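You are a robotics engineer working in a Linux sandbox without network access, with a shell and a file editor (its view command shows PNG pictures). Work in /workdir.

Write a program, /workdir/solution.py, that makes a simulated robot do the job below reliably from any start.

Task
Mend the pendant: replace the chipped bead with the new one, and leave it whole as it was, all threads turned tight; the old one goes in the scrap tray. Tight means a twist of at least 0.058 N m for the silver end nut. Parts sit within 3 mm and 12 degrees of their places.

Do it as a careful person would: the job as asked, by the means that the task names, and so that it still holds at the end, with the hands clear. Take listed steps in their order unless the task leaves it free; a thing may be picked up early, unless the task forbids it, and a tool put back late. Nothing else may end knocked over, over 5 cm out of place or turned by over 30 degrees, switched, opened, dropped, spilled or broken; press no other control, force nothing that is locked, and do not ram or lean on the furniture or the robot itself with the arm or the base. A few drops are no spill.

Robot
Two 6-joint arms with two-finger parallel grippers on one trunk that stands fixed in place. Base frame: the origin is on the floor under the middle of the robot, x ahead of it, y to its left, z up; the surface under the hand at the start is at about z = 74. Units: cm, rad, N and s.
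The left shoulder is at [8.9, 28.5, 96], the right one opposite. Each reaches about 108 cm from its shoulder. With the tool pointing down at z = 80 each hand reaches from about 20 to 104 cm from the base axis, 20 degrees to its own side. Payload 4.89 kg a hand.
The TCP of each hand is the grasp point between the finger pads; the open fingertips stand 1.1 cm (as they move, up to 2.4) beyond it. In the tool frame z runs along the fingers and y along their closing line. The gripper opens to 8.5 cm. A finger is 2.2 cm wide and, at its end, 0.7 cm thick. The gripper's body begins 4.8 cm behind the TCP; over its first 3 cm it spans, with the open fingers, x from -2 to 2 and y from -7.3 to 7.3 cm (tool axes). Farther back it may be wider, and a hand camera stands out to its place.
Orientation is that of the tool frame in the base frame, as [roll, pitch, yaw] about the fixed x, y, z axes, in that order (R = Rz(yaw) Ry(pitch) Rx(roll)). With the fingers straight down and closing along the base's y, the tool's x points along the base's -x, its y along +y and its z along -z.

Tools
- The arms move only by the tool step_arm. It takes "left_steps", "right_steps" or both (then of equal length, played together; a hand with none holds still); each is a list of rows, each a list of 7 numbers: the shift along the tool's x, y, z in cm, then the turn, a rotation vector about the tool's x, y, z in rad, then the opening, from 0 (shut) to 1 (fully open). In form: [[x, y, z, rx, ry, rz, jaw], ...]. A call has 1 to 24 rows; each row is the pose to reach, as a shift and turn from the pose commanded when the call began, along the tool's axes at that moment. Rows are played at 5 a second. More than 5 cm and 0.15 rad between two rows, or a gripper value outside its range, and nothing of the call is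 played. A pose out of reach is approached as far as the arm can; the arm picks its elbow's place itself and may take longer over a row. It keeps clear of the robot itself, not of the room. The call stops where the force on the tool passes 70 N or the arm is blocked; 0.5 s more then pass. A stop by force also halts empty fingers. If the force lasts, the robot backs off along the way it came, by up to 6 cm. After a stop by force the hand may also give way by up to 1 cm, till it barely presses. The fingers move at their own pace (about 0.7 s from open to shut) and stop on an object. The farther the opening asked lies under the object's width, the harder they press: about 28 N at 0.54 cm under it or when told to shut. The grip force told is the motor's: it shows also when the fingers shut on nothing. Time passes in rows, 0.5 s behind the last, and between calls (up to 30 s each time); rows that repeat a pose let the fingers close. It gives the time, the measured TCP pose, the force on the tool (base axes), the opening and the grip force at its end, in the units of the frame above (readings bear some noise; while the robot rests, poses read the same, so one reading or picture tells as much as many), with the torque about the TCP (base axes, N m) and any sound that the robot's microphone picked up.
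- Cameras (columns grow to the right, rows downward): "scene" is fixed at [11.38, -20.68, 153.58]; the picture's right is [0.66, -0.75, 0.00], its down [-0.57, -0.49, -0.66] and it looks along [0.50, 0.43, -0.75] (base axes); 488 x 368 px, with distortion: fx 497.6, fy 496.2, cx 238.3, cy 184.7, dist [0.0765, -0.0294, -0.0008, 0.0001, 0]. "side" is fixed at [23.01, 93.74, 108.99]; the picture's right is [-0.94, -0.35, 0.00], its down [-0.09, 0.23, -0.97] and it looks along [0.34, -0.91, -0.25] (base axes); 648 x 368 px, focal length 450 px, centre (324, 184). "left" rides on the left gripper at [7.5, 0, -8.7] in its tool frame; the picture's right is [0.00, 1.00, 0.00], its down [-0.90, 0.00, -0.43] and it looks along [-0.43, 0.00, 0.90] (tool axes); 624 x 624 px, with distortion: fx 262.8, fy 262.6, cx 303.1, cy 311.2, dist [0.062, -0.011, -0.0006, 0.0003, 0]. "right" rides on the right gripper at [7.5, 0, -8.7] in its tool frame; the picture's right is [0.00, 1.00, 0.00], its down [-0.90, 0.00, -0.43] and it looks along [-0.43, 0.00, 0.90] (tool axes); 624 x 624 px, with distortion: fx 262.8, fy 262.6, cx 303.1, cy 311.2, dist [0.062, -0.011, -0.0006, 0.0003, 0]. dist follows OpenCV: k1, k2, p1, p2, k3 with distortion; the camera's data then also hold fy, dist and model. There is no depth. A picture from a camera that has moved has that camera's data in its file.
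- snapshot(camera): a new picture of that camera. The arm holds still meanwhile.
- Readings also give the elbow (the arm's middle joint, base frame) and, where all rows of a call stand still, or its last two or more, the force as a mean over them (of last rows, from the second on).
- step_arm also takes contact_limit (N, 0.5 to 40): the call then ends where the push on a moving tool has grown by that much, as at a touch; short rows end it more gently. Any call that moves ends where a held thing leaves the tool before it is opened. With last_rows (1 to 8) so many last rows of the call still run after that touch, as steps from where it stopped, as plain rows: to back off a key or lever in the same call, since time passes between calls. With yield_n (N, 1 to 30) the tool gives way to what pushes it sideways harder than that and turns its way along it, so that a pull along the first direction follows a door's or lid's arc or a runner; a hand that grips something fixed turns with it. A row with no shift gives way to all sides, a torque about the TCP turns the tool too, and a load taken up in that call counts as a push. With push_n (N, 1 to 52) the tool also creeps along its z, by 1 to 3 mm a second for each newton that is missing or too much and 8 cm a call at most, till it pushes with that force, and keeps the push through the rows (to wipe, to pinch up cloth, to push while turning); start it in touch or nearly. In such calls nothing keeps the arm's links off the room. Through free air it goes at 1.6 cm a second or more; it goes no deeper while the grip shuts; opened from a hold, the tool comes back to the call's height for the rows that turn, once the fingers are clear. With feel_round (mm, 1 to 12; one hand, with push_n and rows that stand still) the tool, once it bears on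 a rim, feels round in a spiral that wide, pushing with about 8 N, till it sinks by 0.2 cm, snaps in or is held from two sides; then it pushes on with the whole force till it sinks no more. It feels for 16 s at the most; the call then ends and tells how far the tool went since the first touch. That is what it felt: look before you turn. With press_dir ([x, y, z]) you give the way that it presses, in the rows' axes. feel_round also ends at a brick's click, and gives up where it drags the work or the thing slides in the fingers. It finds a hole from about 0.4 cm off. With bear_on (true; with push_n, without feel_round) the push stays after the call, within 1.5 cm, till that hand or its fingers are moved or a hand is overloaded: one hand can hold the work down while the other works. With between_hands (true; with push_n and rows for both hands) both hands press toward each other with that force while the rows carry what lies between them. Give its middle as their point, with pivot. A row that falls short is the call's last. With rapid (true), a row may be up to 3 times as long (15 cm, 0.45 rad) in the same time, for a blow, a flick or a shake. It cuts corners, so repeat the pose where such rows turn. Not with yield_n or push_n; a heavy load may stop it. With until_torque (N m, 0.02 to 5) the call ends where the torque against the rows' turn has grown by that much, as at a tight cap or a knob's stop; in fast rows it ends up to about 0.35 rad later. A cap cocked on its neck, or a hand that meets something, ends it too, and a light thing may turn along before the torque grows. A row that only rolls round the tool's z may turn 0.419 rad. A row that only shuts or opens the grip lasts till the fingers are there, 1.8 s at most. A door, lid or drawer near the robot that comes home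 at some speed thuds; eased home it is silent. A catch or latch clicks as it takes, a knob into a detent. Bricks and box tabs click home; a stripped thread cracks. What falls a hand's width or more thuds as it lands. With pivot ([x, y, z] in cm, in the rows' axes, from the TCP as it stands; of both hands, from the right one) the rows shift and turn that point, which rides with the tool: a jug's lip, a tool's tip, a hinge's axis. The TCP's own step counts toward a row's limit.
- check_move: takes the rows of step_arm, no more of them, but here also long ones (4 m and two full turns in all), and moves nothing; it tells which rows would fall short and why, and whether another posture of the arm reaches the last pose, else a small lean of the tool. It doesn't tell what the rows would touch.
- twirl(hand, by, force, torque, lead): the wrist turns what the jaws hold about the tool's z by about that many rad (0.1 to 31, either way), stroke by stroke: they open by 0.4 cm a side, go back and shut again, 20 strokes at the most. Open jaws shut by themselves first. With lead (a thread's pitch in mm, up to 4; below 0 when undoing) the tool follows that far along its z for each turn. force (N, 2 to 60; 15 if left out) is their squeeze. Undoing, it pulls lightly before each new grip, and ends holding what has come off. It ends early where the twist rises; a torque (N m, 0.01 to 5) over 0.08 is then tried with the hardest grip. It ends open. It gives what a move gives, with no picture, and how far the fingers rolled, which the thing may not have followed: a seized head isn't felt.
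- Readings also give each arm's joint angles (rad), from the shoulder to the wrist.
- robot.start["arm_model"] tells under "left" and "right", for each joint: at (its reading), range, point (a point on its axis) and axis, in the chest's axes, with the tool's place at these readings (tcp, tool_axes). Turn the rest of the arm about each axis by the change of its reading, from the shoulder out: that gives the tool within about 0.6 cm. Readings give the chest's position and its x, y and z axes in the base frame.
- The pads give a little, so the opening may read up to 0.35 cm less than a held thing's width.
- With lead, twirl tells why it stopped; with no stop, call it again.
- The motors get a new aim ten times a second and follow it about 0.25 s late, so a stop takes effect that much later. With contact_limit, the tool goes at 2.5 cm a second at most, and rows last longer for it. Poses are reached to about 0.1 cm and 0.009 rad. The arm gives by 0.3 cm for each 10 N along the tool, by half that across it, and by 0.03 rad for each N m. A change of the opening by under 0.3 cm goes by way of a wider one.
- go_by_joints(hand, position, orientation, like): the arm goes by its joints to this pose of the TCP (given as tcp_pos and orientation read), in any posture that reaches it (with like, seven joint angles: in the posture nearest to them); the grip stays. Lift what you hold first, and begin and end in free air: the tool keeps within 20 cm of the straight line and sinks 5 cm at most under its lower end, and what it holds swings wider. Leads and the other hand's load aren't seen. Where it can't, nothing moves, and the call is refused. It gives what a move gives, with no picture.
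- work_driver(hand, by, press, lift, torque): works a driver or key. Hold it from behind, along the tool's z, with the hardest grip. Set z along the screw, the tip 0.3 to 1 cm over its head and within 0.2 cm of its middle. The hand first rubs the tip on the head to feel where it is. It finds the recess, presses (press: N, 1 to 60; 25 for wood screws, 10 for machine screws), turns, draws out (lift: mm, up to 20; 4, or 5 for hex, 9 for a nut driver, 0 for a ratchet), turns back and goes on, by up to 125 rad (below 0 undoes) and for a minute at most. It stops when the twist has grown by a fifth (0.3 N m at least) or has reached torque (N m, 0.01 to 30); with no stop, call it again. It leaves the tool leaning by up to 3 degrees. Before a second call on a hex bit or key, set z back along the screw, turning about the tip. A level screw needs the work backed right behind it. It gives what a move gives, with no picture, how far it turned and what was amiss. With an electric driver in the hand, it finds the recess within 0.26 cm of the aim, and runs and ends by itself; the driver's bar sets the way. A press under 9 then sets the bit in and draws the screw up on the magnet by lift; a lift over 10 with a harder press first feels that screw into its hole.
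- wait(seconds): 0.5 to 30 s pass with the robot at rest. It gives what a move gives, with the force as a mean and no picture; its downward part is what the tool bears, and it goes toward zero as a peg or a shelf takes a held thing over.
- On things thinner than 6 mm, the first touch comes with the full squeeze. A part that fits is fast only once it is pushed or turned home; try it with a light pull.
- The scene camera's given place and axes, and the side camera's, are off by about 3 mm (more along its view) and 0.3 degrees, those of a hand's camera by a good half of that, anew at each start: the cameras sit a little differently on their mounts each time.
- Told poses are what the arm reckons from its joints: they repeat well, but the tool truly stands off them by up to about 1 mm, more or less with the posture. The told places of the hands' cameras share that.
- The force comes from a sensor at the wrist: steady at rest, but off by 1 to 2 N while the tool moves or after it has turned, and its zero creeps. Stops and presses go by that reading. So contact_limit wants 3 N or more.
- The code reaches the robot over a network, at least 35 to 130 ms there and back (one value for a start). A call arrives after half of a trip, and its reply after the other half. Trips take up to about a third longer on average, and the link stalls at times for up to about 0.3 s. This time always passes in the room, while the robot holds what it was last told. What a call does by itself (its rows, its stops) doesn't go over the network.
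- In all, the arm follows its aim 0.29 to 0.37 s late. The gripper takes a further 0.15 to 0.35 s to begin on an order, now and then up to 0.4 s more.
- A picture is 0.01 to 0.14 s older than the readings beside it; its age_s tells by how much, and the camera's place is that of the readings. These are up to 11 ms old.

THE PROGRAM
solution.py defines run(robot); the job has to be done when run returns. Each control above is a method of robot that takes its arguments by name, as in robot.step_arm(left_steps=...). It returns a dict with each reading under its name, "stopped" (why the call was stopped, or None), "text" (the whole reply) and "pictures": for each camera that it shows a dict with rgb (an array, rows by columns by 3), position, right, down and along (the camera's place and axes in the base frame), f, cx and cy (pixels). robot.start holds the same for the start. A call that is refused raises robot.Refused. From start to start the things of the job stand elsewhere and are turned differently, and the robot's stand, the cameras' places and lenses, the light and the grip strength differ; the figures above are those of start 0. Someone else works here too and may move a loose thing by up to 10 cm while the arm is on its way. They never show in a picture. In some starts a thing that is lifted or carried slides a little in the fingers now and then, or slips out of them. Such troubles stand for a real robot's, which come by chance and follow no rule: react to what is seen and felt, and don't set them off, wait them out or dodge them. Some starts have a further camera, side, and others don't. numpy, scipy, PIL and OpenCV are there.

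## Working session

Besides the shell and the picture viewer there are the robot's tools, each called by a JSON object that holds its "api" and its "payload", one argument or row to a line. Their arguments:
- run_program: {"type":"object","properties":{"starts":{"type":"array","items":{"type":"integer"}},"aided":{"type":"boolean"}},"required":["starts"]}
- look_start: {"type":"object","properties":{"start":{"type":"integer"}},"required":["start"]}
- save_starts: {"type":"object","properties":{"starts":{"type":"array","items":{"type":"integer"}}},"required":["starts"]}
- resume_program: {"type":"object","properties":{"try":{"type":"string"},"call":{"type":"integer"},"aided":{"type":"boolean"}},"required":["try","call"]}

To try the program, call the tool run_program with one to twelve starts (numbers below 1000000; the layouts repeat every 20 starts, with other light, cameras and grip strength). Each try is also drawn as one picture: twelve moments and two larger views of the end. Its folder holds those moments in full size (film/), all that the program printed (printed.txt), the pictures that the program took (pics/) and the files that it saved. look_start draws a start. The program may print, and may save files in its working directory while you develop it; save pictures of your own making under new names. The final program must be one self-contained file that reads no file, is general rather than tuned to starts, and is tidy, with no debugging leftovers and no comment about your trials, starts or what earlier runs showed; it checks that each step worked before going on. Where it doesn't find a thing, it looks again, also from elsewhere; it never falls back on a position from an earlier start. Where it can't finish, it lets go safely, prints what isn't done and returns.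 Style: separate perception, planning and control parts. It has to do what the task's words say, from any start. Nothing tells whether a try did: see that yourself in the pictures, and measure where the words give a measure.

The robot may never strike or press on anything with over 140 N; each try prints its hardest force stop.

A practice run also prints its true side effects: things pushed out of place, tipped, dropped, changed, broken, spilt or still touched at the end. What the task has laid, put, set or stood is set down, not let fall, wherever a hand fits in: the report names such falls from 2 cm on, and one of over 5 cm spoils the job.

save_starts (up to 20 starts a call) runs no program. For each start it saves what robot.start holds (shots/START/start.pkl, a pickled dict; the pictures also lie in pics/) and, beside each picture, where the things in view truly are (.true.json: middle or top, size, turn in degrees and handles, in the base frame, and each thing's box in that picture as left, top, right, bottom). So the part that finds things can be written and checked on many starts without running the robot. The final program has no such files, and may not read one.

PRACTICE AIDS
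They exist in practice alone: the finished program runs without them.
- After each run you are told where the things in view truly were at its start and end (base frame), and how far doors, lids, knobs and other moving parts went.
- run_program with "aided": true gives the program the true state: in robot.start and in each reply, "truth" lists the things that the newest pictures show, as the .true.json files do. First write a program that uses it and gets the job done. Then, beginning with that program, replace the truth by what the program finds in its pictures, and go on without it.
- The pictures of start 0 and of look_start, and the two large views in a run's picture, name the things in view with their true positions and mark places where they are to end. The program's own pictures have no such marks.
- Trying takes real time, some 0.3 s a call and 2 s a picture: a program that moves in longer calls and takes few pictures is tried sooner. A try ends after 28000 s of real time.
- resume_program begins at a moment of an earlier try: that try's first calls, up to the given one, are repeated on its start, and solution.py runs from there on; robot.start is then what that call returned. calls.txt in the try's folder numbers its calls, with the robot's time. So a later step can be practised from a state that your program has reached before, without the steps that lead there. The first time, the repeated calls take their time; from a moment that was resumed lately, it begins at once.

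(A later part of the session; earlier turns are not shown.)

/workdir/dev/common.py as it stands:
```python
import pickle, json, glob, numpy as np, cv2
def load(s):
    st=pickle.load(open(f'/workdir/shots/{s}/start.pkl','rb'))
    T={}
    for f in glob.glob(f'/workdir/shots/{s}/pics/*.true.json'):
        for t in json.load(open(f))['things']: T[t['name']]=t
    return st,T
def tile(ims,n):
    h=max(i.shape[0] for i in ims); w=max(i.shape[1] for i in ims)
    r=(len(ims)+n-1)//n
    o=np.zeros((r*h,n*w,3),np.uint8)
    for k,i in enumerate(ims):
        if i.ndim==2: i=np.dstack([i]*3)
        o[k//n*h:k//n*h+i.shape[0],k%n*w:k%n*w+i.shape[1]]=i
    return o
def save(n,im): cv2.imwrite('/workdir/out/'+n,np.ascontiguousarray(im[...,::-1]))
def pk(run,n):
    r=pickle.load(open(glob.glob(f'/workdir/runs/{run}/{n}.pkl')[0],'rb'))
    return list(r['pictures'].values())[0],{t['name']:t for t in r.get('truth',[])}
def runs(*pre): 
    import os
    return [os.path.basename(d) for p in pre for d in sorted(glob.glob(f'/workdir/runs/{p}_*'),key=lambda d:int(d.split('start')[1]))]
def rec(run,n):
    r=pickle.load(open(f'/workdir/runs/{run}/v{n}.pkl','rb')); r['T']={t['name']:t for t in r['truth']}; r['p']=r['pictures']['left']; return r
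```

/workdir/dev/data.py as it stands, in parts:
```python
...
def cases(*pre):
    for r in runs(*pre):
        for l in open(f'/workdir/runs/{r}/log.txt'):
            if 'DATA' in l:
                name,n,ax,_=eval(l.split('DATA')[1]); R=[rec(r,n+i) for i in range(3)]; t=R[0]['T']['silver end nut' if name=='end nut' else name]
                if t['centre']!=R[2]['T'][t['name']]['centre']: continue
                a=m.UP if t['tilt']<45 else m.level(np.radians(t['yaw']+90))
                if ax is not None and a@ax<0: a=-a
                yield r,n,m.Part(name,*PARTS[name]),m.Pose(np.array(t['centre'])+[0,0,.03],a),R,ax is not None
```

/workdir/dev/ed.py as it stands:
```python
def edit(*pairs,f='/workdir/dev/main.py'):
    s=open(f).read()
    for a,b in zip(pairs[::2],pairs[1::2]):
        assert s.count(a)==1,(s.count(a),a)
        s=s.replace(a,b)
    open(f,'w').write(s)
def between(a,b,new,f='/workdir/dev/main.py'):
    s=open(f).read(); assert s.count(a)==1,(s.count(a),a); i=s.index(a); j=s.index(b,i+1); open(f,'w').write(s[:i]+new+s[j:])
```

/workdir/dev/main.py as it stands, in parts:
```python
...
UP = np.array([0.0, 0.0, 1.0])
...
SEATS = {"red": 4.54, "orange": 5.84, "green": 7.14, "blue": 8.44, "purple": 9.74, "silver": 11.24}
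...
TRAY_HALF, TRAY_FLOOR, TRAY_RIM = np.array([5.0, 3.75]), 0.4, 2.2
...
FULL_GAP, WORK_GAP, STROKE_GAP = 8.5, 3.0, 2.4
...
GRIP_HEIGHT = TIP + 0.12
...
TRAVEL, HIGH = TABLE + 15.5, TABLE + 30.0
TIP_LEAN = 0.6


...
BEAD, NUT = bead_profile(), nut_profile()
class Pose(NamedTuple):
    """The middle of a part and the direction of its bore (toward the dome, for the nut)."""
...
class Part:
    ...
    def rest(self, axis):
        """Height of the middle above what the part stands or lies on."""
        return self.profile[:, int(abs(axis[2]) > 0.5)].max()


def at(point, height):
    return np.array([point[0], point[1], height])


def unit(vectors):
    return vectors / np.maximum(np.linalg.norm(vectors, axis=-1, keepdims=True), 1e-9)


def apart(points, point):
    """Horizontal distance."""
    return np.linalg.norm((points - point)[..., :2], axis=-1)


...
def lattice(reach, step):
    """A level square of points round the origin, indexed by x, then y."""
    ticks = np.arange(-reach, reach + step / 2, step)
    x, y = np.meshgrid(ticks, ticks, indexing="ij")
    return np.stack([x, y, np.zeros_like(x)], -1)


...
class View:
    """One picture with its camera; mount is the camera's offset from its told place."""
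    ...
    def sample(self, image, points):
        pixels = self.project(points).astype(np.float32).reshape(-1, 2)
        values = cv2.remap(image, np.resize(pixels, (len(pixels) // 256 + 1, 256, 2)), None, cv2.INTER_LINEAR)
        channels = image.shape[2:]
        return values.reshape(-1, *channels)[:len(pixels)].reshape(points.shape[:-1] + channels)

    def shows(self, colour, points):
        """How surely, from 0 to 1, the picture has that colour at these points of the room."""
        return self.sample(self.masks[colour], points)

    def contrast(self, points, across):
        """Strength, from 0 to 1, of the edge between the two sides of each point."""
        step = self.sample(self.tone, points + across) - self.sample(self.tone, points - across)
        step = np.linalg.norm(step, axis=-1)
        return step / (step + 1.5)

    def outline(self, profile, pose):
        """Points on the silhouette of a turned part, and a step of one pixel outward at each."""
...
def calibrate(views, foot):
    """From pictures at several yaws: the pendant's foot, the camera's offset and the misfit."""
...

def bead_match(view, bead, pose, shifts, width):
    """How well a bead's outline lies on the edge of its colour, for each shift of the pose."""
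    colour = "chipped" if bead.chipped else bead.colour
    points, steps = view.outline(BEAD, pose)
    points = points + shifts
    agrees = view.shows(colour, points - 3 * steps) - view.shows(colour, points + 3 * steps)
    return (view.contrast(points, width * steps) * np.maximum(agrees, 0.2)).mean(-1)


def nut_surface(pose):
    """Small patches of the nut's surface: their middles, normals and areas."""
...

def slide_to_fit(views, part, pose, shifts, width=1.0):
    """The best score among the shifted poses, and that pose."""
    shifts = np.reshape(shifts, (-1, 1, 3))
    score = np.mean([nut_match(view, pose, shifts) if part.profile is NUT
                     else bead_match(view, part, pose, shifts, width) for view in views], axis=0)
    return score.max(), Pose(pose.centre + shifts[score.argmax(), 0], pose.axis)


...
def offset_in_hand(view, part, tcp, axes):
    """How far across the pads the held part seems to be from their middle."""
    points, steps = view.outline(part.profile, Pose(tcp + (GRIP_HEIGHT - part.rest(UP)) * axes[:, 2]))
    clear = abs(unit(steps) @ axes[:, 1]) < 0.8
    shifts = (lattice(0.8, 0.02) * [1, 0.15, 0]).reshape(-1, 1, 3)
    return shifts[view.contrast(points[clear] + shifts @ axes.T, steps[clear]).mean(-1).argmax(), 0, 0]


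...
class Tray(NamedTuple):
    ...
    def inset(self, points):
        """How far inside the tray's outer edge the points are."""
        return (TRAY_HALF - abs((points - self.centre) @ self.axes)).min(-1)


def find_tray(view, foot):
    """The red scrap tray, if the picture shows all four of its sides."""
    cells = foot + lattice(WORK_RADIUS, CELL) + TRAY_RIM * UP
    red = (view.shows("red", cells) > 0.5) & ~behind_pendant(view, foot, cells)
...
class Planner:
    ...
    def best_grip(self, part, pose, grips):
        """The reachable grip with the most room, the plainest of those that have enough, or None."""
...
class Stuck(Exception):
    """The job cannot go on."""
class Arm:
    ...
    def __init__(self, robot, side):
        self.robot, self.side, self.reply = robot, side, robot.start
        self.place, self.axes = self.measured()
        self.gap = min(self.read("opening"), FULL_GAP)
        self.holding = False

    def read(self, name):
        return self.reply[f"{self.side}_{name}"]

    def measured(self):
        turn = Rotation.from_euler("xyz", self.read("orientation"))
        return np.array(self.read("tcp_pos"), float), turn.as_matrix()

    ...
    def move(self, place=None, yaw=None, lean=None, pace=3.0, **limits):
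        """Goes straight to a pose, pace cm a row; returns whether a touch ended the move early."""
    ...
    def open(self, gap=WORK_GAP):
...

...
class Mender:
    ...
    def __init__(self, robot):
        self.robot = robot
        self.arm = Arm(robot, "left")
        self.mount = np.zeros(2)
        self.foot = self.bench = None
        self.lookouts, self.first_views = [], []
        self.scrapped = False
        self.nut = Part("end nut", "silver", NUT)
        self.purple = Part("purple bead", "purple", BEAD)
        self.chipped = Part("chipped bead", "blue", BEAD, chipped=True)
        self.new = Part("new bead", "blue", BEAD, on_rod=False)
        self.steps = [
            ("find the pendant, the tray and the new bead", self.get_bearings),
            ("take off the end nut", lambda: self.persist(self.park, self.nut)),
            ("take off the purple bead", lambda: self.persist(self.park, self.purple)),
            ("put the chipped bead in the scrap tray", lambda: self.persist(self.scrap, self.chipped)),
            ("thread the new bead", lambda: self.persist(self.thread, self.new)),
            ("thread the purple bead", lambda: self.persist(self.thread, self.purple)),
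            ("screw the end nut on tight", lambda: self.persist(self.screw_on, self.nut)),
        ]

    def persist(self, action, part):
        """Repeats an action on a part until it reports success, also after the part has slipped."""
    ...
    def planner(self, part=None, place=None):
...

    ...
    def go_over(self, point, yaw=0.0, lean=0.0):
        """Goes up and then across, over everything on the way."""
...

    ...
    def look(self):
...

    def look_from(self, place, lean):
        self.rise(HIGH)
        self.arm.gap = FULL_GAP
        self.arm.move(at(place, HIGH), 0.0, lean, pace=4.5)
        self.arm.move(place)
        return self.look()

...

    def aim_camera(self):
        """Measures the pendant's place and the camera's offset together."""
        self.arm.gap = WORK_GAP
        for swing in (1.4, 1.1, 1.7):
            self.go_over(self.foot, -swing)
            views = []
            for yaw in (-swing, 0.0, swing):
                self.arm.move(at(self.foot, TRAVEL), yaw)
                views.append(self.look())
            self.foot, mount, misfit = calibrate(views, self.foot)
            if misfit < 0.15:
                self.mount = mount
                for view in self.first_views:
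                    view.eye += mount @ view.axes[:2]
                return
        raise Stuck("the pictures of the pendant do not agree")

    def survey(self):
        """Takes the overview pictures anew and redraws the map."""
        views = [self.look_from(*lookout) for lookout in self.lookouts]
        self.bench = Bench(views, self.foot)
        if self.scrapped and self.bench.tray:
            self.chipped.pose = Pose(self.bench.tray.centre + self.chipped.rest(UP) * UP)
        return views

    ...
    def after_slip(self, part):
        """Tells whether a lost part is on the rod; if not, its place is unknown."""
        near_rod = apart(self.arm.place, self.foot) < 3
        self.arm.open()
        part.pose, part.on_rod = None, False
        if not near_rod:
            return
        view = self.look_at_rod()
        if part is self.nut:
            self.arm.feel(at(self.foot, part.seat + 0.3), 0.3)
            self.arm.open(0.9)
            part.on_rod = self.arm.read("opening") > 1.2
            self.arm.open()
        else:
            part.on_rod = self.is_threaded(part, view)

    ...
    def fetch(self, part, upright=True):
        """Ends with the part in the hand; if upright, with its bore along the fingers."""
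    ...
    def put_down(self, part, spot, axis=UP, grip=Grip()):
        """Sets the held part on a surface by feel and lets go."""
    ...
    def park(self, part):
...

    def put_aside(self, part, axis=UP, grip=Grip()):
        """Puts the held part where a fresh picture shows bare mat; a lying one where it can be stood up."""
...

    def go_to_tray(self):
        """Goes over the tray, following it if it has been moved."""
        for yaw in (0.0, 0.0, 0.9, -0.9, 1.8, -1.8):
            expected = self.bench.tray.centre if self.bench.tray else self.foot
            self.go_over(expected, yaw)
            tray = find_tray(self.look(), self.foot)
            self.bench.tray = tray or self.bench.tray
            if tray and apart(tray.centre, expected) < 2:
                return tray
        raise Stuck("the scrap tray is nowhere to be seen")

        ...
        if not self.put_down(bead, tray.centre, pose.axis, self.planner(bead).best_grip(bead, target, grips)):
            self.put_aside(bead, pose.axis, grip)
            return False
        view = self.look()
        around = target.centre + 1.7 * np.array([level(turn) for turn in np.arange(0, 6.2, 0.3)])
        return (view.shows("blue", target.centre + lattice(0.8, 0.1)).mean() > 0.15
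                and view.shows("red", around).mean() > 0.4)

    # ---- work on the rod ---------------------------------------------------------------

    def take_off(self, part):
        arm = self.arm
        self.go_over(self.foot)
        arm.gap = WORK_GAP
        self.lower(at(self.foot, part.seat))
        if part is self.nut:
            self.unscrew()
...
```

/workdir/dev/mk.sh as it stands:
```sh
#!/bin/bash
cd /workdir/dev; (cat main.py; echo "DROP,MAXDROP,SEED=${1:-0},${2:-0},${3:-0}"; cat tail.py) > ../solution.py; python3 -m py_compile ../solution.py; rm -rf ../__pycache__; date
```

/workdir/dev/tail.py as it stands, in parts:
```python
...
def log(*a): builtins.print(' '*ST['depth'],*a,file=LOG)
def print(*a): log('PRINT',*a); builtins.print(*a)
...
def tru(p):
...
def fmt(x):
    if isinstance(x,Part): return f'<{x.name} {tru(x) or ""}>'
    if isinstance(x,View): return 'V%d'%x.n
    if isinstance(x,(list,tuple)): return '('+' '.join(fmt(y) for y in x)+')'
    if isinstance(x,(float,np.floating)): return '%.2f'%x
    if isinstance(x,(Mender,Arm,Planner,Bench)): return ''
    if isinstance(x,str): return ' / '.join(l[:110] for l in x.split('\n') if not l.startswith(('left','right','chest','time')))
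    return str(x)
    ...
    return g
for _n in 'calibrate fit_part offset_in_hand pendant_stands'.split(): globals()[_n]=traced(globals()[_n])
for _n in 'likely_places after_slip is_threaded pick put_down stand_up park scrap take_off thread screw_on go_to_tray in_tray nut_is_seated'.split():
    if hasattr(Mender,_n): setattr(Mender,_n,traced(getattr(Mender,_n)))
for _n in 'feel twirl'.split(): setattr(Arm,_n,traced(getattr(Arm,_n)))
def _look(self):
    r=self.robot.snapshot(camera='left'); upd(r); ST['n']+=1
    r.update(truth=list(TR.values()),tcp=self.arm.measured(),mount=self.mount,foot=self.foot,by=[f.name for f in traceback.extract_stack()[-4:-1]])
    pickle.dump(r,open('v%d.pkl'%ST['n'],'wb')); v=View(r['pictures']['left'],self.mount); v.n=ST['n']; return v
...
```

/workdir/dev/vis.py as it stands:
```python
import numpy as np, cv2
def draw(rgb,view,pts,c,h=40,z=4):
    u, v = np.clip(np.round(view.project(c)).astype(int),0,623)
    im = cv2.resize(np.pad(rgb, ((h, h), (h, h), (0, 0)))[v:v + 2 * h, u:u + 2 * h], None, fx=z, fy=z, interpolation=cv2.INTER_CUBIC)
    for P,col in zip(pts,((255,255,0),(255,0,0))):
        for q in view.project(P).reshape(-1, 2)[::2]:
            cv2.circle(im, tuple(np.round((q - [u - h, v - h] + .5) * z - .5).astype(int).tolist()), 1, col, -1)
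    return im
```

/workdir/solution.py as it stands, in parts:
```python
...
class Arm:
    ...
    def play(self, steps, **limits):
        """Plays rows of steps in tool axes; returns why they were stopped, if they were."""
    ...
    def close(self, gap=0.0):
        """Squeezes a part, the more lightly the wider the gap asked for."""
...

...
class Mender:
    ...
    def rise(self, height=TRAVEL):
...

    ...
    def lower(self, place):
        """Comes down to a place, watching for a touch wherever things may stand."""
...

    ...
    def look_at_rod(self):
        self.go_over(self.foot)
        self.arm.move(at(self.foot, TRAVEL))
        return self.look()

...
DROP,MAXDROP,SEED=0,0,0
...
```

```bash
cd /workdir/dev && cat > e4.py <<'E'
from ed import *
edit('''def bead_match(view''','''def nut_lift(view, foot):
    """How far the end nut stands above its seat on the top bead."""
    lifts = []
    for profile, colour in ((NUT, "silver"), (BEAD, "purple")):
        points, steps = view.outline(profile, Pose(foot + SEATS[colour] * UP))
        seen = (unit(steps)[:, 2] > 0) == (profile is NUT)
        shifts = (lattice(0.5, 0.02)[..., :2] @ [UP, 0.5 * view.axes[0]]).reshape(-1, 1, 3)
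        lifts.append(shifts[view.contrast(points[seen] + shifts, steps[seen]).mean(-1).argmax(), 0, 2])
    return lifts[0] - lifts[1]


def bead_match(view''')
E
python3 e4.py; cat > u8.py <<'E'
from common import *
from main import *
import sys,os
np.set_printoptions(precision=2,suppress=True)
for r in runs(*sys.argv[1:]):
    out=[]
    for n in range(1,200):
        if not os.path.exists(f'/workdir/runs/{r}/v{n}.pkl'): break
        x=rec(r,n)
        if n in (5,6,7) or 'is_whole' in x['by']:
            y=rec(r,8); out.append('%d:%.2f'%(n,nut_lift(View(x['p'],y['mount']),y['foot'])))
    print(r,*out)
E
python3 u8.py 014 015; ls ../runs/013_start20 | tr '\n' ' '
```

```text
014_start23 5:-0.14 6:-0.38 7:-0.42
014_start28 5:-0.48 6:-0.40 7:-0.40
015_start21 5:-0.08 6:-0.46 7:0.00
015_start25 5:-0.06 6:-0.30 7:0.02
015_start28 5:-0.50 6:-0.26 7:-0.56
015_start33 5:-0.06 6:-0.46 7:-0.40
015_start42 5:-0.00 6:-0.32 7:-0.44
015_start51 5:-0.08 6:-0.08 7:0.08
calls.txt end.pkl f0new.pkl f0pur.pkl f0sil.pkl f1new.pkl f1pur.pkl f1sil.pkl film film.png hnew.pkl hpur.pkl hsil.pkl lift.pkl onnew.pkl onpur.pkl p0.pkl p1.pkl p2.pkl pics printed.txt putchi.pkl putpur.pkl putsil.pkl q0.pkl q1.pkl r5.pkl rchi.pkl rpur.pkl s0.pkl s1.pkl solution.py tray.pkl 
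```

```bash
cd /workdir/dev && cat > e5.py <<'E'
from ed import *
between('def nut_lift(','def bead_match(','')
edit('''def slide_to_fit(''','''def nut_lift(views, earlier, foot):
    """How much higher the end nut sits on the rod than in earlier pictures from the same places."""
    points, normals, _ = nut_surface(Pose(foot + SEATS["silver"] * UP))
    shifts = np.array([lattice(0.3, 0.05) + lift * UP for lift in np.arange(-0.3, 0.8, 0.04)]).reshape(-1, 1, 3)
    misfit = 0.0
    for view, before in zip(views, earlier):
        seen = points[(normals * unit(view.eye - points)).sum(-1) > 0]
        change = view.sample(view.tone, seen + shifts) - before.sample(before.tone, seen)
        misfit = misfit + change.std(1).mean(-1)
    return shifts[misfit.argmin(), 0, 2]


def slide_to_fit(''',
'''        return (TRAY_HALF - abs((points - self.centre) @ self.axes)).min(-1)
''','''        return (TRAY_HALF - abs((points - self.centre) @ self.axes)).min(-1)

    def holds(self, bead, view):
        cells = self.centre + lattice(6.0, 0.1) + bead.rest(UP) * UP
        return view.shows(bead.colour, cells[self.inset(cells) > 0.3]).sum() * 0.1 ** 2 > 0.4
''')
between('    def aim_camera(','    def survey(','''    def look_round_rod(self):
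        """Three pictures of the pendant, from its left, its front and its right."""
        self.go_over(self.foot, -ROUND_LOOK)
        self.arm.gap = WORK_GAP
        views = []
        for yaw in (-ROUND_LOOK, 0.0, ROUND_LOOK):
            self.arm.move(at(self.foot, TRAVEL), yaw)
            views.append(self.look())
        return views

    def aim_camera(self):
        """Measures the pendant's place and the camera's offset together."""
        for _ in range(3):
            self.rod_views = self.look_round_rod()
            self.foot, mount, misfit = calibrate(self.rod_views, self.foot)
            if misfit < 0.15:
                self.mount = mount
                for view in self.first_views + self.rod_views:
                    view.eye += mount @ view.axes[:2]
                return
        raise Stuck("the pictures of the pendant do not agree")

''')
edit('TIP_LEAN = 0.6\n','TIP_LEAN, ROUND_LOOK = 0.6, 1.4\n',
'self.lookouts, self.first_views = [], []','self.lookouts, self.first_views, self.rod_views = [], [], []',
'''self.persist(self.screw_on, self.nut)),
''','''self.persist(self.screw_on, self.nut)),
            ("see that the chipped bead is still in the tray", lambda: self.persist(self.scrap, self.chipped)),
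''')
between('    def go_to_tray(','    # ---- work on the rod','''    def look_at_tray(self):
        """Goes over the tray, following it if it has been moved; returns it and the picture."""
        for yaw in (0.0, 0.0, 0.9, -0.9, None, 0.0, 1.8, -1.8):
            if yaw is None:
                self.survey()
                continue
            expected = self.bench.tray.centre if self.bench.tray else self.foot
            self.go_over(expected, yaw)
            view = self.look()
            tray = find_tray(view, self.foot)
            self.bench.tray = tray or self.bench.tray
            if tray and apart(tray.centre, expected) < 2:
                return tray, view
        raise Stuck("the scrap tray is nowhere to be seen")

    def is_in_tray(self, bead):
        tray, view = self.look_at_tray()
        self.scrapped = tray.holds(bead, view)
        return self.scrapped

    def scrap(self, bead):
        if self.scrapped and self.is_in_tray(bead):
            return True
        pose, grip = self.fetch(bead, upright=False)
        tray, _ = self.look_at_tray()
        target = Pose(tray.centre + bead.rest(pose.axis) * UP, pose.axis)
        grips = [grip._replace(yaw=yaw) for yaw in np.linspace(-1.8, 1.8, 19)]
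        grip = self.planner(bead).best_grip(bead, target, grips) or grip
        if self.put_down(bead, tray.centre, pose.axis, grip):
            return self.is_in_tray(bead)
        self.put_aside(bead, pose.axis, grip)
        return False

''')
edit('''        self.arm.gap = FULL_GAP
        self.arm.move(at(place, HIGH), 0.0, lean, pace=4.5)
''','''        if not self.arm.holding:
            self.arm.gap = FULL_GAP
        self.arm.move(at(place, HIGH), 0.0, lean, pace=2.0 if self.arm.holding else 4.5)
''',
'''        if not near_rod:
            return
        view''','''        if not near_rod:
            if part.chipped:
                self.is_in_tray(part)
            return
        view''',
'''                arm.open()
                return True
        arm.open()
        self.park(nut)
''','''                arm.open()
                if nut_lift(self.look_round_rod(), self.rod_views, self.foot) < 0.2:
                    return True
                break
        arm.open()
        self.park(nut)
''',
'''        self.place, self.axes = self.measured()
        return self.reply["text"]''','''        self.place, self.axes = self.measured()
        self.gap, self.holding = STROKE_GAP, False
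        return self.reply["text"]''')
E
python3 e5.py; sed -i "s/'calibrate fit_part offset_in_hand pendant_stands'/'calibrate fit_part colour_share offset_in_hand nut_lift'/; s/go_to_tray in_tray nut_is_seated/is_in_tray/" tail.py; python3 - <<'E'
s=open('/workdir/dev/tail.py').read()
s=s.replace("    if isinstance(x,(Mender","    if isinstance(x,np.ndarray) and x.ndim>1: return 'M'\n    if isinstance(x,(Mender")
open('/workdir/dev/tail.py','w').write(s)
E
./mk.sh
```

```text
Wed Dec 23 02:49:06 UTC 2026
```

{"api": "run_program", "payload": {
  "starts": [21,42,28],
  "aided": true
}}

```text
start 21: the program ran to its end; ended at 567 s after 314 calls; force stops 0; side effects: none; picture: runs/017_start21/film.png
truly, at the start (base frame, cm): red bead middle [51.0, 11.0, 78.5], turned -90.0 degrees; orange bead middle [51.0, 11.0, 79.8], turned -90.0 degrees; green bead middle [51.0, 11.0, 81.1], turned -90.0 degrees; new bead middle [53.4, 5.3, 74.6], turned 126.0 degrees; purple bead middle [51.0, 11.0, 83.7], turned -90.0 degrees; silver end nut middle [51.0, 11.0, 85.2], turned -90.0 degrees; chipped bead middle [51.0, 11.0, 82.4], turned -90.0 degrees; barp scrap top [50.0, -8.0, 74.4], turned -90.0 degrees; leaflet middle [74.6, 22.3, 87.3], turned -108.0 degrees; scrap tray middle [50.0, -8.0, 75.1], turned -90.0 degrees; bead board middle [50.0, 28.0, 75.0], turned -90.0 degrees; red carnelian stone middle [53.0, 62.0, 74.8], turned -90.0 degrees; purple amethyst stone middle [45.0, 62.0, 74.7], turned -90.0 degrees
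truly, at the end (base frame, cm): red bead middle [51.0, 11.0, 78.5], turned -90.0 degrees; orange bead middle [51.0, 11.0, 79.8], turned -91.0 degrees; green bead middle [51.0, 11.0, 81.1], turned -91.0 degrees; new bead middle [51.0, 11.0, 82.4], turned 146.0 degrees; purple bead middle [51.0, 11.0, 83.7], turned -90.0 degrees; silver end nut middle [51.0, 11.0, 85.2], turned 46.0 degrees; chipped bead middle [49.8, -7.8, 75.0], turned -88.0 degrees; barp scrap top [50.0, -8.0, 74.4], turned -90.0 degrees; scrap tray middle [50.0, -8.0, 75.1], turned -90.0 degrees; pendant bar middle [51.0, 11.0, 80.5], turned -90.0 degrees; leaflet middle [74.6, 22.3, 87.3], turned -108.0 degrees
The end nut is not in the fingers; looking for it.
The new bead is not in the fingers; looking for it.
The pendant is mended and the chipped bead is in the scrap tray.

start 42: the program ran to its end; ended at 453 s after 240 calls; force stops 0; side effects: none; picture: runs/017_start42/film.png
truly, at the start (base frame, cm): red bead middle [41.0, 21.0, 78.5], turned -90.0 degrees; orange bead middle [41.0, 21.0, 79.8], turned -90.0 degrees; green bead middle [41.0, 21.0, 81.1], turned -90.0 degrees; new bead middle [48.2, 16.9, 74.6], turned 81.0 degrees; purple bead middle [41.0, 21.0, 83.7], turned -90.0 degrees; silver end nut middle [41.0, 21.0, 85.2], turned -90.0 degrees; chipped bead middle [41.0, 21.0, 82.4], turned -90.0 degrees; barp scrap top [40.0, 2.0, 74.4], turned -90.0 degrees; leaflet middle [62.8, 16.1, 87.3], turned -91.0 degrees; scrap tray middle [40.0, 2.0, 75.1], turned -90.0 degrees; bead board middle [40.0, 38.0, 75.0], turned -90.0 degrees; silver wire spool middle [82.0, -10.0, 75.3], turned 90.0 degrees
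truly, at the end (base frame, cm): red bead middle [41.0, 21.0, 78.5], turned -89.0 degrees; orange bead middle [41.0, 21.0, 79.8], turned -89.0 degrees; green bead middle [41.0, 21.0, 81.1], turned -89.0 degrees; new bead middle [41.0, 21.0, 82.4], turned 69.0 degrees; purple bead middle [41.0, 21.0, 83.7], turned -88.0 degrees; silver end nut middle [41.0, 21.0, 85.2], turned 50.0 degrees; chipped bead middle [40.0, 2.0, 75.0], turned -87.0 degrees; barp scrap top [40.0, 2.0, 74.4], turned -90.0 degrees; scrap tray middle [40.0, 2.0, 75.1], turned -90.0 degrees; pendant bar middle [41.0, 21.0, 80.5], turned -89.0 degrees; leaflet middle [62.8, 16.1, 87.3], turned -91.0 degrees
The pendant is mended and the chipped bead is in the scrap tray.

start 28: the program ran to its end; ended at 648 s after 357 calls; force stops 0; side effects: none; picture: runs/017_start28/film.png
truly, at the start (base frame, cm): red bead middle [41.0, 6.0, 78.5], turned -90.0 degrees; orange bead middle [41.0, 6.0, 79.8], turned -90.0 degrees; green bead middle [41.0, 6.0, 81.1], turned -90.0 degrees; new bead middle [40.4, -2.1, 74.6], turned 19.0 degrees; purple bead middle [41.0, 6.0, 83.7], turned -90.0 degrees; silver end nut middle [41.0, 6.0, 85.2], turned -90.0 degrees; chipped bead middle [41.0, 6.0, 82.4], turned -90.0 degrees; barp scrap top [40.0, -13.0, 74.4], turned -90.0 degrees; leaflet middle [63.8, -2.5, 87.3], turned -90.0 degrees; silver wire spool middle [82.0, -25.0, 75.3], turned 90.0 degrees; scrap tray middle [40.0, -13.0, 75.1], turned -90.0 degrees; bead board middle [40.0, 23.0, 75.0], turned -90.0 degrees
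truly, at the end (base frame, cm): red bead middle [41.0, 6.0, 78.5], turned -90.0 degrees; orange bead middle [41.0, 6.0, 79.8], turned -90.0 degrees; green bead middle [41.0, 6.0, 81.1], turned -91.0 degrees; new bead middle [41.0, 6.0, 82.4], turned -41.0 degrees; purple bead middle [41.0, 6.0, 83.7], turned -89.0 degrees; silver end nut middle [41.0, 6.0, 85.2], turned 68.0 degrees; chipped bead middle [39.7, -13.0, 75.0], turned -87.0 degrees; barp scrap top [40.0, -13.0, 74.4], turned -90.0 degrees; scrap tray middle [40.0, -13.0, 75.1], turned -90.0 degrees; pendant bar middle [41.0, 6.0, 80.5], turned -91.0 degrees; leaflet middle [63.8, -2.5, 87.3], turned -90.0 degrees
The end nut is not in the fingers; looking for it.
The pendant is mended and the chipped bead is in the scrap tray.
```

```bash
cd /workdir/runs; for s in 21 42 28; do echo == $s; grep -E "NOTE|TOUCH|twirl|nut_lift|fit_part|colour_share|offset_in|EXC|likely|stand_up" 017_start$s/log.txt | sed 's/ @ .*//' | cut -c1-230; done
```

```text
== 21
 33 likely_places ( <new bead ([53.4, 5.3, 74.6], 0, 126.0)> (V1 V2 V3 V4)) -> ([53.78  5.27 74.8 ])
 46 fit_part ((V8 V9) <new bead ([53.4, 5.3, 74.6], 0, 126.0)> [53.78  5.27 74.8 ]) -> (0.58 ([53.45  5.32 74.65] [0. 0. 1.]))
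 46 colour_share (V8 <new bead ([53.4, 5.3, 74.6], 0, 126.0)> ([53.45  5.32 74.65] [0. 0. 1.])) -> 0.85
 46 colour_share (V9 <new bead ([53.4, 5.3, 74.6], 0, 126.0)> ([53.45  5.32 74.65] [0. 0. 1.])) -> 0.89
   60 twirl ( -1.50) -> fingers rolled: -1.501 / strokes: 2
  NOTE 150.2 heard: thud / stopped in row 21 (left hand): the held thing left the tool; the commanded pose is now the measured one [40.93, 12.9, 89.46] [0.2, -0.6, -0.3]
 152 park ( <end nut ([42.9, 12.6, 74.8], 0, -76.0)>) -> EXC Slipped()
  172 likely_places ( <end nut ([42.9, 12.6, 74.8], 0, -76.0)> (V11 V12 V13 V14)) -> ([43.03 12.52 74.8 ] [ 85.53 -17.73  75.8 ] [61.03 12.77 74.8 ] [59.78  5.27 74.8 ] [63.03 19.27 74.8 ])
  184 fit_part ((V15 V16) <end nut ([42.9, 12.6, 74.8], 0, -76.0)> [43.03 12.52 74.8 ]) -> (0.80 ([42.95 12.62 74.83] [0. 0. 1.]))
  184 colour_share (V15 <end nut ([42.9, 12.6, 74.8], 0, -76.0)> ([42.95 12.62 74.83] [0. 0. 1.])) -> 0.45
  184 colour_share (V16 <end nut ([42.9, 12.6, 74.8], 0, -76.0)> ([42.95 12.62 74.83] [0. 0. 1.])) -> 0.43
  276 fit_part ((V22 V23) <new bead ([53.4, 5.3, 74.6], 0, 126.0)> [53.45  5.32 74.65]) -> (0.57 ([53.45  5.32 74.65] [0. 0. 1.]))
  276 colour_share (V22 <new bead ([53.4, 5.3, 74.6], 0, 126.0)> ([53.45  5.32 74.65] [0. 0. 1.])) -> 0.86
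  276 colour_share (V23 <new bead ([53.4, 5.3, 74.6], 0, 126.0)> ([53.45  5.32 74.65] [0. 0. 1.])) -> 0.89
  307 put_down ( <new bead ([41.0, 7.0, 74.6], 0, 146.0)> [41.03  7.02 74.  ] [0. 0. 1.] (-0.00 -0.20 0.50)) -> EXC Slipped()
 307 thread ( <new bead ([41.0, 7.0, 74.6], 0, 146.0)>) -> EXC Slipped()
  327 likely_places ( <new bead ([40.9, 7.4, 74.6], 0, 150.0)> (V26 V27 V28 V29)) -> ([41.03  7.52 74.8 ] [49.53 -7.48 75.8 ])
  342 fit_part ((V30 V31) <new bead ([40.9, 7.4, 74.6], 0, 150.0)> [41.03  7.52 74.8 ]) -> (0.57 ([40.95  7.5  74.65] [0. 0. 1.]))
  342 colour_share (V30 <new bead ([40.9, 7.4, 74.6], 0, 150.0)> ([40.95  7.5  74.65] [0. 0. 1.])) -> 0.87
  342 colour_share (V31 <new bead ([40.9, 7.4, 74.6], 0, 150.0)> ([40.95  7.5  74.65] [0. 0. 1.])) -> 0.91
  358 offset_in_hand (V33 <new bead ([51.0, 11.1, 87.6], 0, 149.0)> [51.   11.06 89.5 ] M) -> 0.00
  383 fit_part ((V35 V36) <purple bead ([41.0, 19.0, 74.6], 0, -87.0)> [41.03 19.02 74.65]) -> (0.49 ([41.03 19.02 74.65] [0. 0. 1.]))
  383 colour_share (V35 <purple bead ([41.0, 19.0, 74.6], 0, -87.0)> ([41.03 19.02 74.65] [0. 0. 1.])) -> 0.91
  383 colour_share (V36 <purple bead ([41.0, 19.0, 74.6], 0, -87.0)> ([41.03 19.02 74.65] [0. 0. 1.])) -> 0.91
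  400 offset_in_hand (V38 <purple bead ([51.0, 11.1, 87.7], 0, -87.0)> [51.08 11.07 89.52] M) -> 0.08
  422 fit_part ((V40 V41) <end nut ([41.0, 13.0, 74.8], 0, -74.0)> [41.03 13.02 74.83]) -> (0.81 ([41.05 13.07 74.83] [0. 0. 1.]))
  422 colour_share (V40 <end nut ([41.0, 13.0, 74.8], 0, -74.0)> ([41.05 13.07 74.83] [0. 0. 1.])) -> 0.44
  422 colour_share (V41 <end nut ([41.0, 13.0, 74.8], 0, -74.0)> ([41.05 13.07 74.83] [0. 0. 1.])) -> 0.43
  440 offset_in_hand (V43 <end nut ([51.0, 11.0, 87.9], 1, -73.0)> [51.03 11.04 89.52] M) -> 0.06
  547 twirl ( 8.00) -> fingers rolled: 4.136 / strokes: 4 / stopped: the twist at the wrist rose to the torque asked for
  560 nut_lift ((V44 V45 V46) (V5 V6 V7) [51.03 11.02 74.  ]) -> 0.02
== 42
 33 likely_places ( <new bead ([48.2, 16.9, 74.6], 0, 81.0)> (V1 V2 V3 V4)) -> ([48.18 16.72 74.8 ])
 46 fit_part ((V8 V9) <new bead ([48.2, 16.9, 74.6], 0, 81.0)> [48.18 16.72 74.8 ]) -> (0.58 ([48.18 16.87 74.65] [0. 0. 1.]))
 46 colour_share (V8 <new bead ([48.2, 16.9, 74.6], 0, 81.0)> ([48.18 16.87 74.65] [0. 0. 1.])) -> 0.88
 46 colour_share (V9 <new bead ([48.2, 16.9, 74.6], 0, 81.0)> ([48.18 16.87 74.65] [0. 0. 1.])) -> 0.92
   60 twirl ( -1.50) -> fingers rolled: -1.501 / strokes: 2
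  226 fit_part ((V15 V16) <new bead ([48.2, 16.9, 74.6], 0, 81.0)> [48.18 16.87 74.65]) -> (0.60 ([48.18 16.85 74.65] [0. 0. 1.]))
  226 colour_share (V15 <new bead ([48.2, 16.9, 74.6], 0, 81.0)> ([48.18 16.85 74.65] [0. 0. 1.])) -> 0.89
  226 colour_share (V16 <new bead ([48.2, 16.9, 74.6], 0, 81.0)> ([48.18 16.85 74.65] [0. 0. 1.])) -> 0.91
  243 offset_in_hand (V18 <new bead ([41.0, 21.0, 87.6], 0, 71.0)> [40.96 21.   89.47] M) -> -0.04
  268 fit_part ((V20 V21) <purple bead ([31.3, 16.9, 74.6], 0, -87.0)> [31.25 16.88 74.65]) -> (0.52 ([31.3  16.8  74.65] [0. 0. 1.]))
  268 colour_share (V20 <purple bead ([31.3, 16.9, 74.6], 0, -87.0)> ([31.3  16.8  74.65] [0. 0. 1.])) -> 0.89
  268 colour_share (V21 <purple bead ([31.3, 16.9, 74.6], 0, -87.0)> ([31.3  16.8  74.65] [0. 0. 1.])) -> 0.93
  285 offset_in_hand (V23 <purple bead ([40.9, 21.0, 87.6], 0, -87.0)> [40.92 21.02 89.47] M) -> -0.04
  307 fit_part ((V25 V26) <end nut ([31.2, 22.9, 74.8], 0, -72.0)> [31.25 22.88 74.83]) -> (0.78 ([31.17 22.88 74.83] [0. 0. 1.]))
  307 colour_share (V25 <end nut ([31.2, 22.9, 74.8], 0, -72.0)> ([31.17 22.88 74.83] [0. 0. 1.])) -> 0.40
  307 colour_share (V26 <end nut ([31.2, 22.9, 74.8], 0, -72.0)> ([31.17 22.88 74.83] [0. 0. 1.])) -> 0.38
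  325 offset_in_hand (V28 <end nut ([40.9, 21.0, 87.8], 0, -72.0)> [40.94 20.96 89.49] M) -> -0.04
  434 twirl ( 8.00) -> fingers rolled: 4.119 / strokes: 4 / stopped: the twist at the wrist rose to the torque asked for
  446 nut_lift ((V29 V30 V31) (V5 V6 V7) [40.93 20.97 74.  ]) -> -0.02
== 28
 33 likely_places ( <new bead ([40.4, -2.1, 74.6], 0, 19.0)> (V1 V2 V3 V4)) -> ([40.5  -2.31 74.8 ])
 45 fit_part ((V8 V9) <new bead ([40.4, -2.1, 74.6], 0, 19.0)> [40.5  -2.31 74.8 ]) -> (0.58 ([40.4  -2.21 74.65] [0. 0. 1.]))
 45 colour_share (V8 <new bead ([40.4, -2.1, 74.6], 0, 19.0)> ([40.4  -2.21 74.65] [0. 0. 1.])) -> 0.87
 45 colour_share (V9 <new bead ([40.4, -2.1, 74.6], 0, 19.0)> ([40.4  -2.21 74.65] [0. 0. 1.])) -> 0.90
   60 twirl ( -1.50) -> fingers rolled: -1.501 / strokes: 2
  227 fit_part ((V15 V16) <new bead ([40.4, -2.1, 74.6], 0, 19.0)> [40.4  -2.21 74.65]) -> (0.57 ([40.4  -2.19 74.65] [0. 0. 1.]))
  227 colour_share (V15 <new bead ([40.4, -2.1, 74.6], 0, 19.0)> ([40.4  -2.19 74.65] [0. 0. 1.])) -> 0.86
  227 colour_share (V16 <new bead ([40.4, -2.1, 74.6], 0, 19.0)> ([40.4  -2.19 74.65] [0. 0. 1.])) -> 0.89
  246 offset_in_hand (V18 <new bead ([41.0, 5.9, 87.5], 0, -38.0)> [40.95  5.94 89.43] M) -> -0.08
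  272 fit_part ((V20 V21) <purple bead ([31.0, 13.9, 74.6], 0, -87.0)> [31.   13.88 74.65]) -> (0.46 ([31.02 13.8  74.65] [0. 0. 1.]))
  272 colour_share (V20 <purple bead ([31.0, 13.9, 74.6], 0, -87.0)> ([31.02 13.8  74.65] [0. 0. 1.])) -> 0.88
  272 colour_share (V21 <purple bead ([31.0, 13.9, 74.6], 0, -87.0)> ([31.02 13.8  74.65] [0. 0. 1.])) -> 0.91
  289 offset_in_hand (V23 <purple bead ([40.9, 5.9, 87.7], 1, -87.0)> [41.01  5.92 89.49] M) -> 0.08
  312 fit_part ((V25 V26) <end nut ([31.0, 7.9, 74.8], 0, -48.0)> [31.    7.88 74.83]) -> (0.81 ([31.    7.8  74.83] [0. 0. 1.]))
  312 colour_share (V25 <end nut ([31.0, 7.9, 74.8], 0, -48.0)> ([31.    7.8  74.83] [0. 0. 1.])) -> 0.47
  312 colour_share (V26 <end nut ([31.0, 7.9, 74.8], 0, -48.0)> ([31.    7.8  74.83] [0. 0. 1.])) -> 0.45
  329 offset_in_hand (V28 <end nut ([41.0, 6.0, 87.8], 1, -47.0)> [41.03  5.96 89.49] M) -> 0.20
  357 fit_part ((V30 V31) <end nut ([30.9, 7.9, 74.8], 0, -46.0)> [31.    7.88 74.83]) -> (0.81 ([30.92  7.8  74.83] [0. 0. 1.]))
  357 colour_share (V30 <end nut ([30.9, 7.9, 74.8], 0, -46.0)> ([30.92  7.8  74.83] [0. 0. 1.])) -> 0.46
  357 colour_share (V31 <end nut ([30.9, 7.9, 74.8], 0, -46.0)> ([30.92  7.8  74.83] [0. 0. 1.])) -> 0.46
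  375 offset_in_hand (V33 <end nut ([40.9, 5.8, 87.8], 0, -46.0)> [40.99  5.85 89.44] M) -> 0.22
  403 fit_part ((V35 V36) <end nut ([31.0, 7.9, 74.8], 0, -46.0)> [31.    7.88 74.83]) -> (0.80 ([31.02  7.88 74.83] [0. 0. 1.]))
  403 colour_share (V35 <end nut ([31.0, 7.9, 74.8], 0, -46.0)> ([31.02  7.88 74.83] [0. 0. 1.])) -> 0.45
  403 colour_share (V36 <end nut ([31.0, 7.9, 74.8], 0, -46.0)> ([31.02  7.88 74.83] [0. 0. 1.])) -> 0.44
  421 offset_in_hand (V38 <end nut ([41.0, 6.0, 87.8], 0, -46.0)> [41.06  5.95 89.46] M) -> 0.26
  449 fit_part ((V40 V41) <end nut ([30.9, 7.9, 74.8], 0, -46.0)> [31.    7.88 74.83]) -> (0.81 ([30.98  7.83 74.83] [0. 0. 1.]))
  449 colour_share (V40 <end nut ([30.9, 7.9, 74.8], 0, -46.0)> ([30.98  7.83 74.83] [0. 0. 1.])) -> 0.48
  449 colour_share (V41 <end nut ([30.9, 7.9, 74.8], 0, -46.0)> ([30.98  7.83 74.83] [0. 0. 1.])) -> 0.47
 466 screw_on ( <end nut ([30.9, 7.8, 74.8], 0, -36.0)>) -> EXC Slipped()
  485 likely_places ( <end nut ([30.9, 7.8, 74.8], 0, -36.0)> (V43 V44 V45 V46)) -> ([30.75  7.69 74.8 ] [ 54.25 -11.81  75.8 ] [39.75 -2.31 74.8 ] [83.5  20.44 75.8 ] [ 39.5  -13.06  74.8 ])
  500 fit_part ((V47 V48) <end nut ([30.9, 7.8, 74.8], 0, -36.0)> [30.75  7.69 74.8 ]) -> (0.81 ([30.95  7.79 74.83] [0. 0. 1.]))
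  500 colour_share (V47 <end nut ([30.9, 7.8, 74.8], 0, -36.0)> ([30.95  7.79 74.83] [0. 0. 1.])) -> 0.46
  500 colour_share (V48 <end nut ([30.9, 7.8, 74.8], 0, -36.0)> ([30.95  7.79 74.83] [0. 0. 1.])) -> 0.47
  518 offset_in_hand (V50 <end nut ([41.0, 6.0, 87.9], 0, -36.0)> [41.02  5.97 89.52] M) -> 0.16
  628 twirl ( 8.00) -> fingers rolled: 4.049 / strokes: 4 / stopped: the twist at the wrist rose to the torque asked for
  641 nut_lift ((V51 V52 V53) (V5 V6 V7) [41.    5.94 74.  ]) -> 0.02
```

View /workdir/runs/017_start21/film.png

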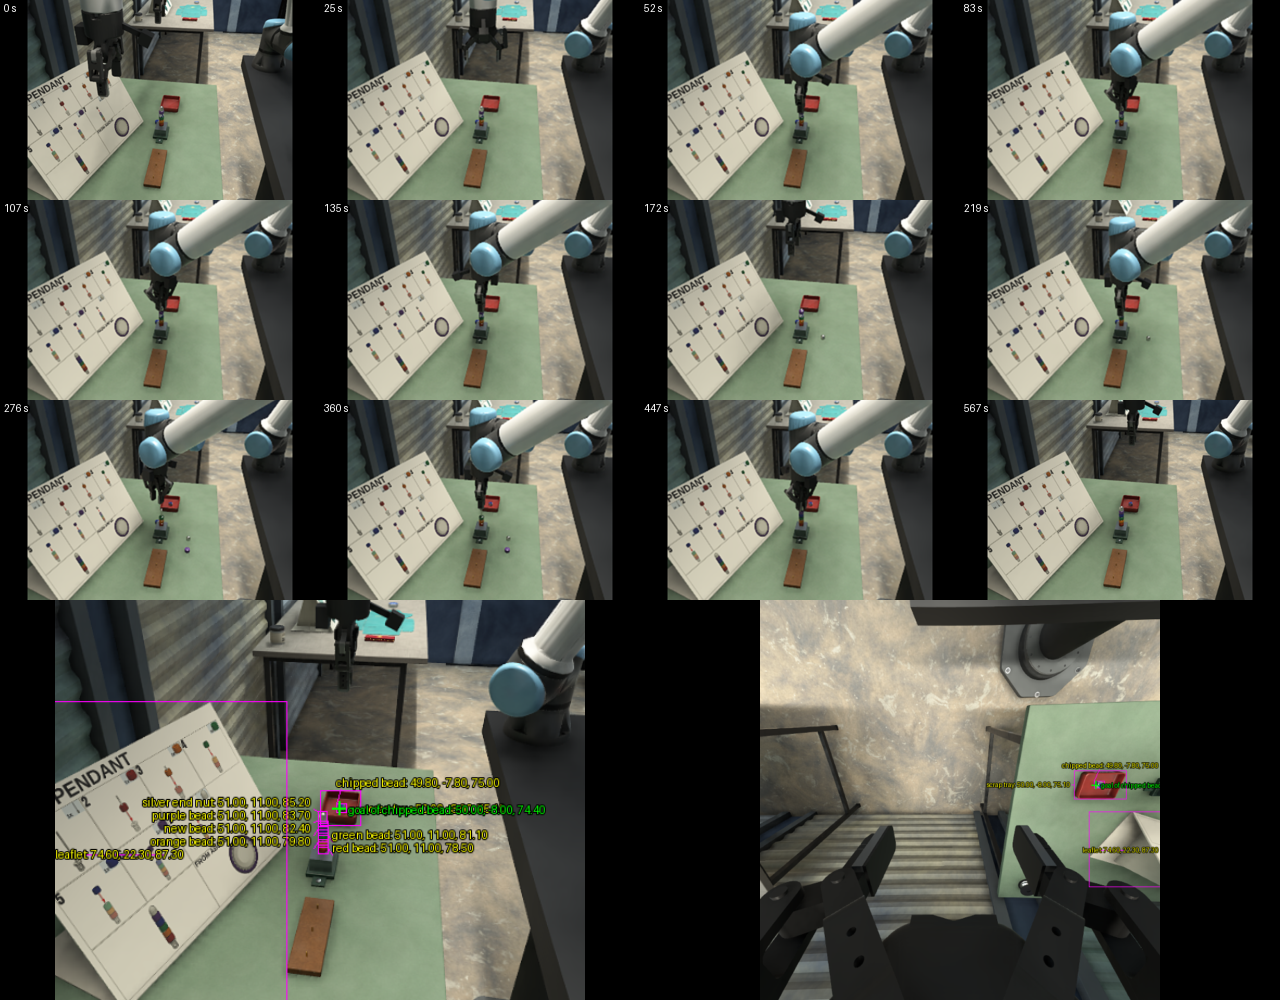

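```bash
cd /workdir/runs; awk '$1>=276 && $1<=310' 017_start21/log.txt | grep -v colour_ | cut -c1-220; awk '$1>=450 && $1<=468' 017_start28/log.txt | cut -c1-220; grep -n -E " (30[2-7]|46[2-7])\.[0-9]" 017_start21/calls.txt | head -8 | cut -c1-200; cd ../dev; cat > u9.py <<'E'
from common import *
from main import *
from vis import draw
import sys,re
ims=[]
for r in runs(*sys.argv[1:]):
    for l in open(f'/workdir/runs/{r}/log.txt'):
        g=re.search(r'offset_in_hand \(V(\d+) <(\w+ \w+)',l)
        if not g: continue
        x=rec(r,int(g[1])); v=View(x['p'],x['mount']); part=Part(g[2],'silver',NUT if 'nut' in g[2] else BEAD); tcp,ax=x['tcp']
        o=offset_in_hand(v,part,tcp,ax); c=tcp+(GRIP_HEIGHT-part.rest(UP))*ax[:,2]
        im=draw(x['p']['rgb'],v,[v.outline(part.profile,Pose(c+o*ax[:,0]))[0]],c,h=32,z=4)
        cv2.putText(im,'%s %.2f'%(r[9:],o),(2,15),0,.5,(255,255,0)); 
        if 'nut' in g[2]: ims.append(im)
save('a.png',tile(ims,6))
E
python3 u9.py 017
```

```text
  276 fit_part ((V22 V23) <new bead ([53.4, 5.3, 74.6], 0, 126.0)> [53.45  5.32 74.65]) -> (0.57 ([53.45  5.32 74.65] [0. 0. 1.])) @ [53.49, 5.34, 86.48] op 3.0 0.0
   289 feel ( [54.3   4.96 76.69] 0.30) -> False @ [54.28, 4.99, 76.69] op 3.0 0.0
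  292 pick ( <new bead ([53.4, 5.3, 74.7], 0, 124.0)> (-0.40 -0.20 0.50) (V22 V23)) -> True @ [54.27, 4.99, 76.69] op 1.73 21.8
  307 put_down ( <new bead ([41.0, 7.0, 74.6], 0, 146.0)> [41.03  7.02 74.  ] [0. 0. 1.] (-0.00 -0.20 0.50)) -> EXC Slipped() @ [42.01, 7.03, 77.66] op 0.0 12.2
 307 thread ( <new bead ([41.0, 7.0, 74.6], 0, 146.0)>) -> EXC Slipped() @ [42.01, 7.03, 77.66] op 0.0 12.2
 309 after_slip ( <new bead ([40.9, 7.4, 74.6], 0, 150.0)>) -> None @ [42.0, 7.04, 77.67] op 3.0 0.2
   459 feel ( [31.    7.83 76.52] 0.30) -> False @ [30.98, 7.8, 76.47] op 3.01 0.1
  461 pick ( <end nut ([30.9, 7.8, 74.9], 0, -45.0)> (0.00 0 0) (V40 V41)) -> True @ [30.98, 7.81, 76.47] op 1.47 25.7
 466 screw_on ( <end nut ([30.9, 7.8, 74.8], 0, -36.0)>) -> EXC Slipped() @ [30.96, 7.86, 89.47] op 0.0 21.4
 467 after_slip ( <end nut ([30.9, 7.8, 74.8], 0, -36.0)>) -> None @ [30.96, 7.86, 89.47] op 3.01 0.0
175:175 303.9 s step_arm
176:176 304.8 s step_arm
177:177 306.9 s wait
274:274 463.8 s step_arm
275:275 467.3 s step_arm
```

View /workdir/out/a.png

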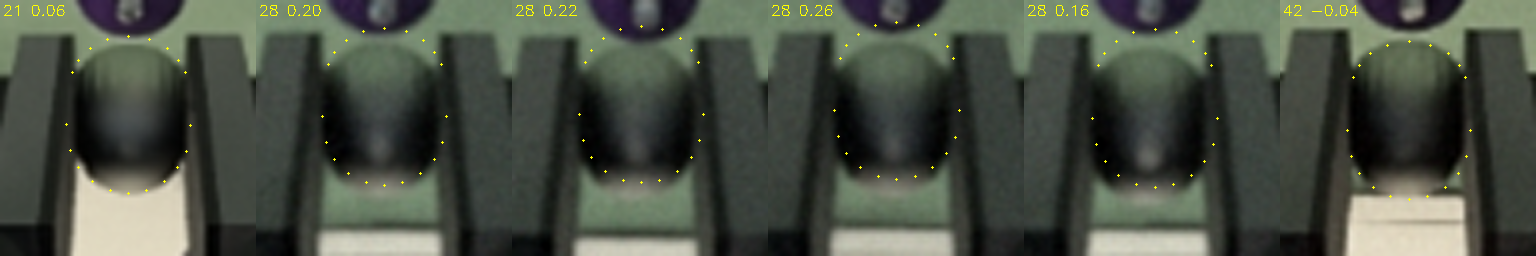

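```bash
cd /workdir/dev && python3 - <<'E'
from ed import *
edit('''        self.arm.move(at(self.foot, TRAVEL))
        return self.look()''','''        self.arm.move(at(self.foot, TRAVEL + 2))
        return self.look()''')
s=open('tail.py').read()
s=s.replace("'calibrate fit_part colour_share offset_in_hand nut_lift'","'calibrate fit_part offset_in_hand nut_lift'")
s=s.replace("def _look(self):","""_rec=recognise
def recognise(views,part,guess):
    r=_rec(views,part,guess)
    if r is None: log('REJECT')
    return r
def _look(self):""")
open('tail.py','w').write(s)
E
cat > x18.py <<'E'

_run2=run
def run(robot):
    _run2(robot)
    M=ST['M']; A=M.arm; global DROP; DROP=0
    log('END',{k:(t['centre'],t['tilt'],t['yaw']) for k,t in TR.items() if 'bead' in k[-4:] or 'nut' in k})
    if not M.nut.on_rod: return
    M.go_over(M.foot); A.gap=WORK_GAP; M.lower(at(M.foot,M.nut.seat)); A.close()
    out=[]
    for i in range(16):
        A.play(np.array([[0,0,0,0,0,-0.025*(i>0)]]*3)); out.append(A.read('ft_torque')[2])
    A.open(); A.play(np.zeros((3,6))); z=A.read('ft_torque')[2]; M.rise(); M.look()
    print('BREAK',np.round((np.array(out)-z)*1000).astype(int),tru(M.nut)[2])
E
./mk.sh 0.35 3; cat x18.py >> ../solution.py
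```

```text
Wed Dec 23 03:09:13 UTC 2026
```

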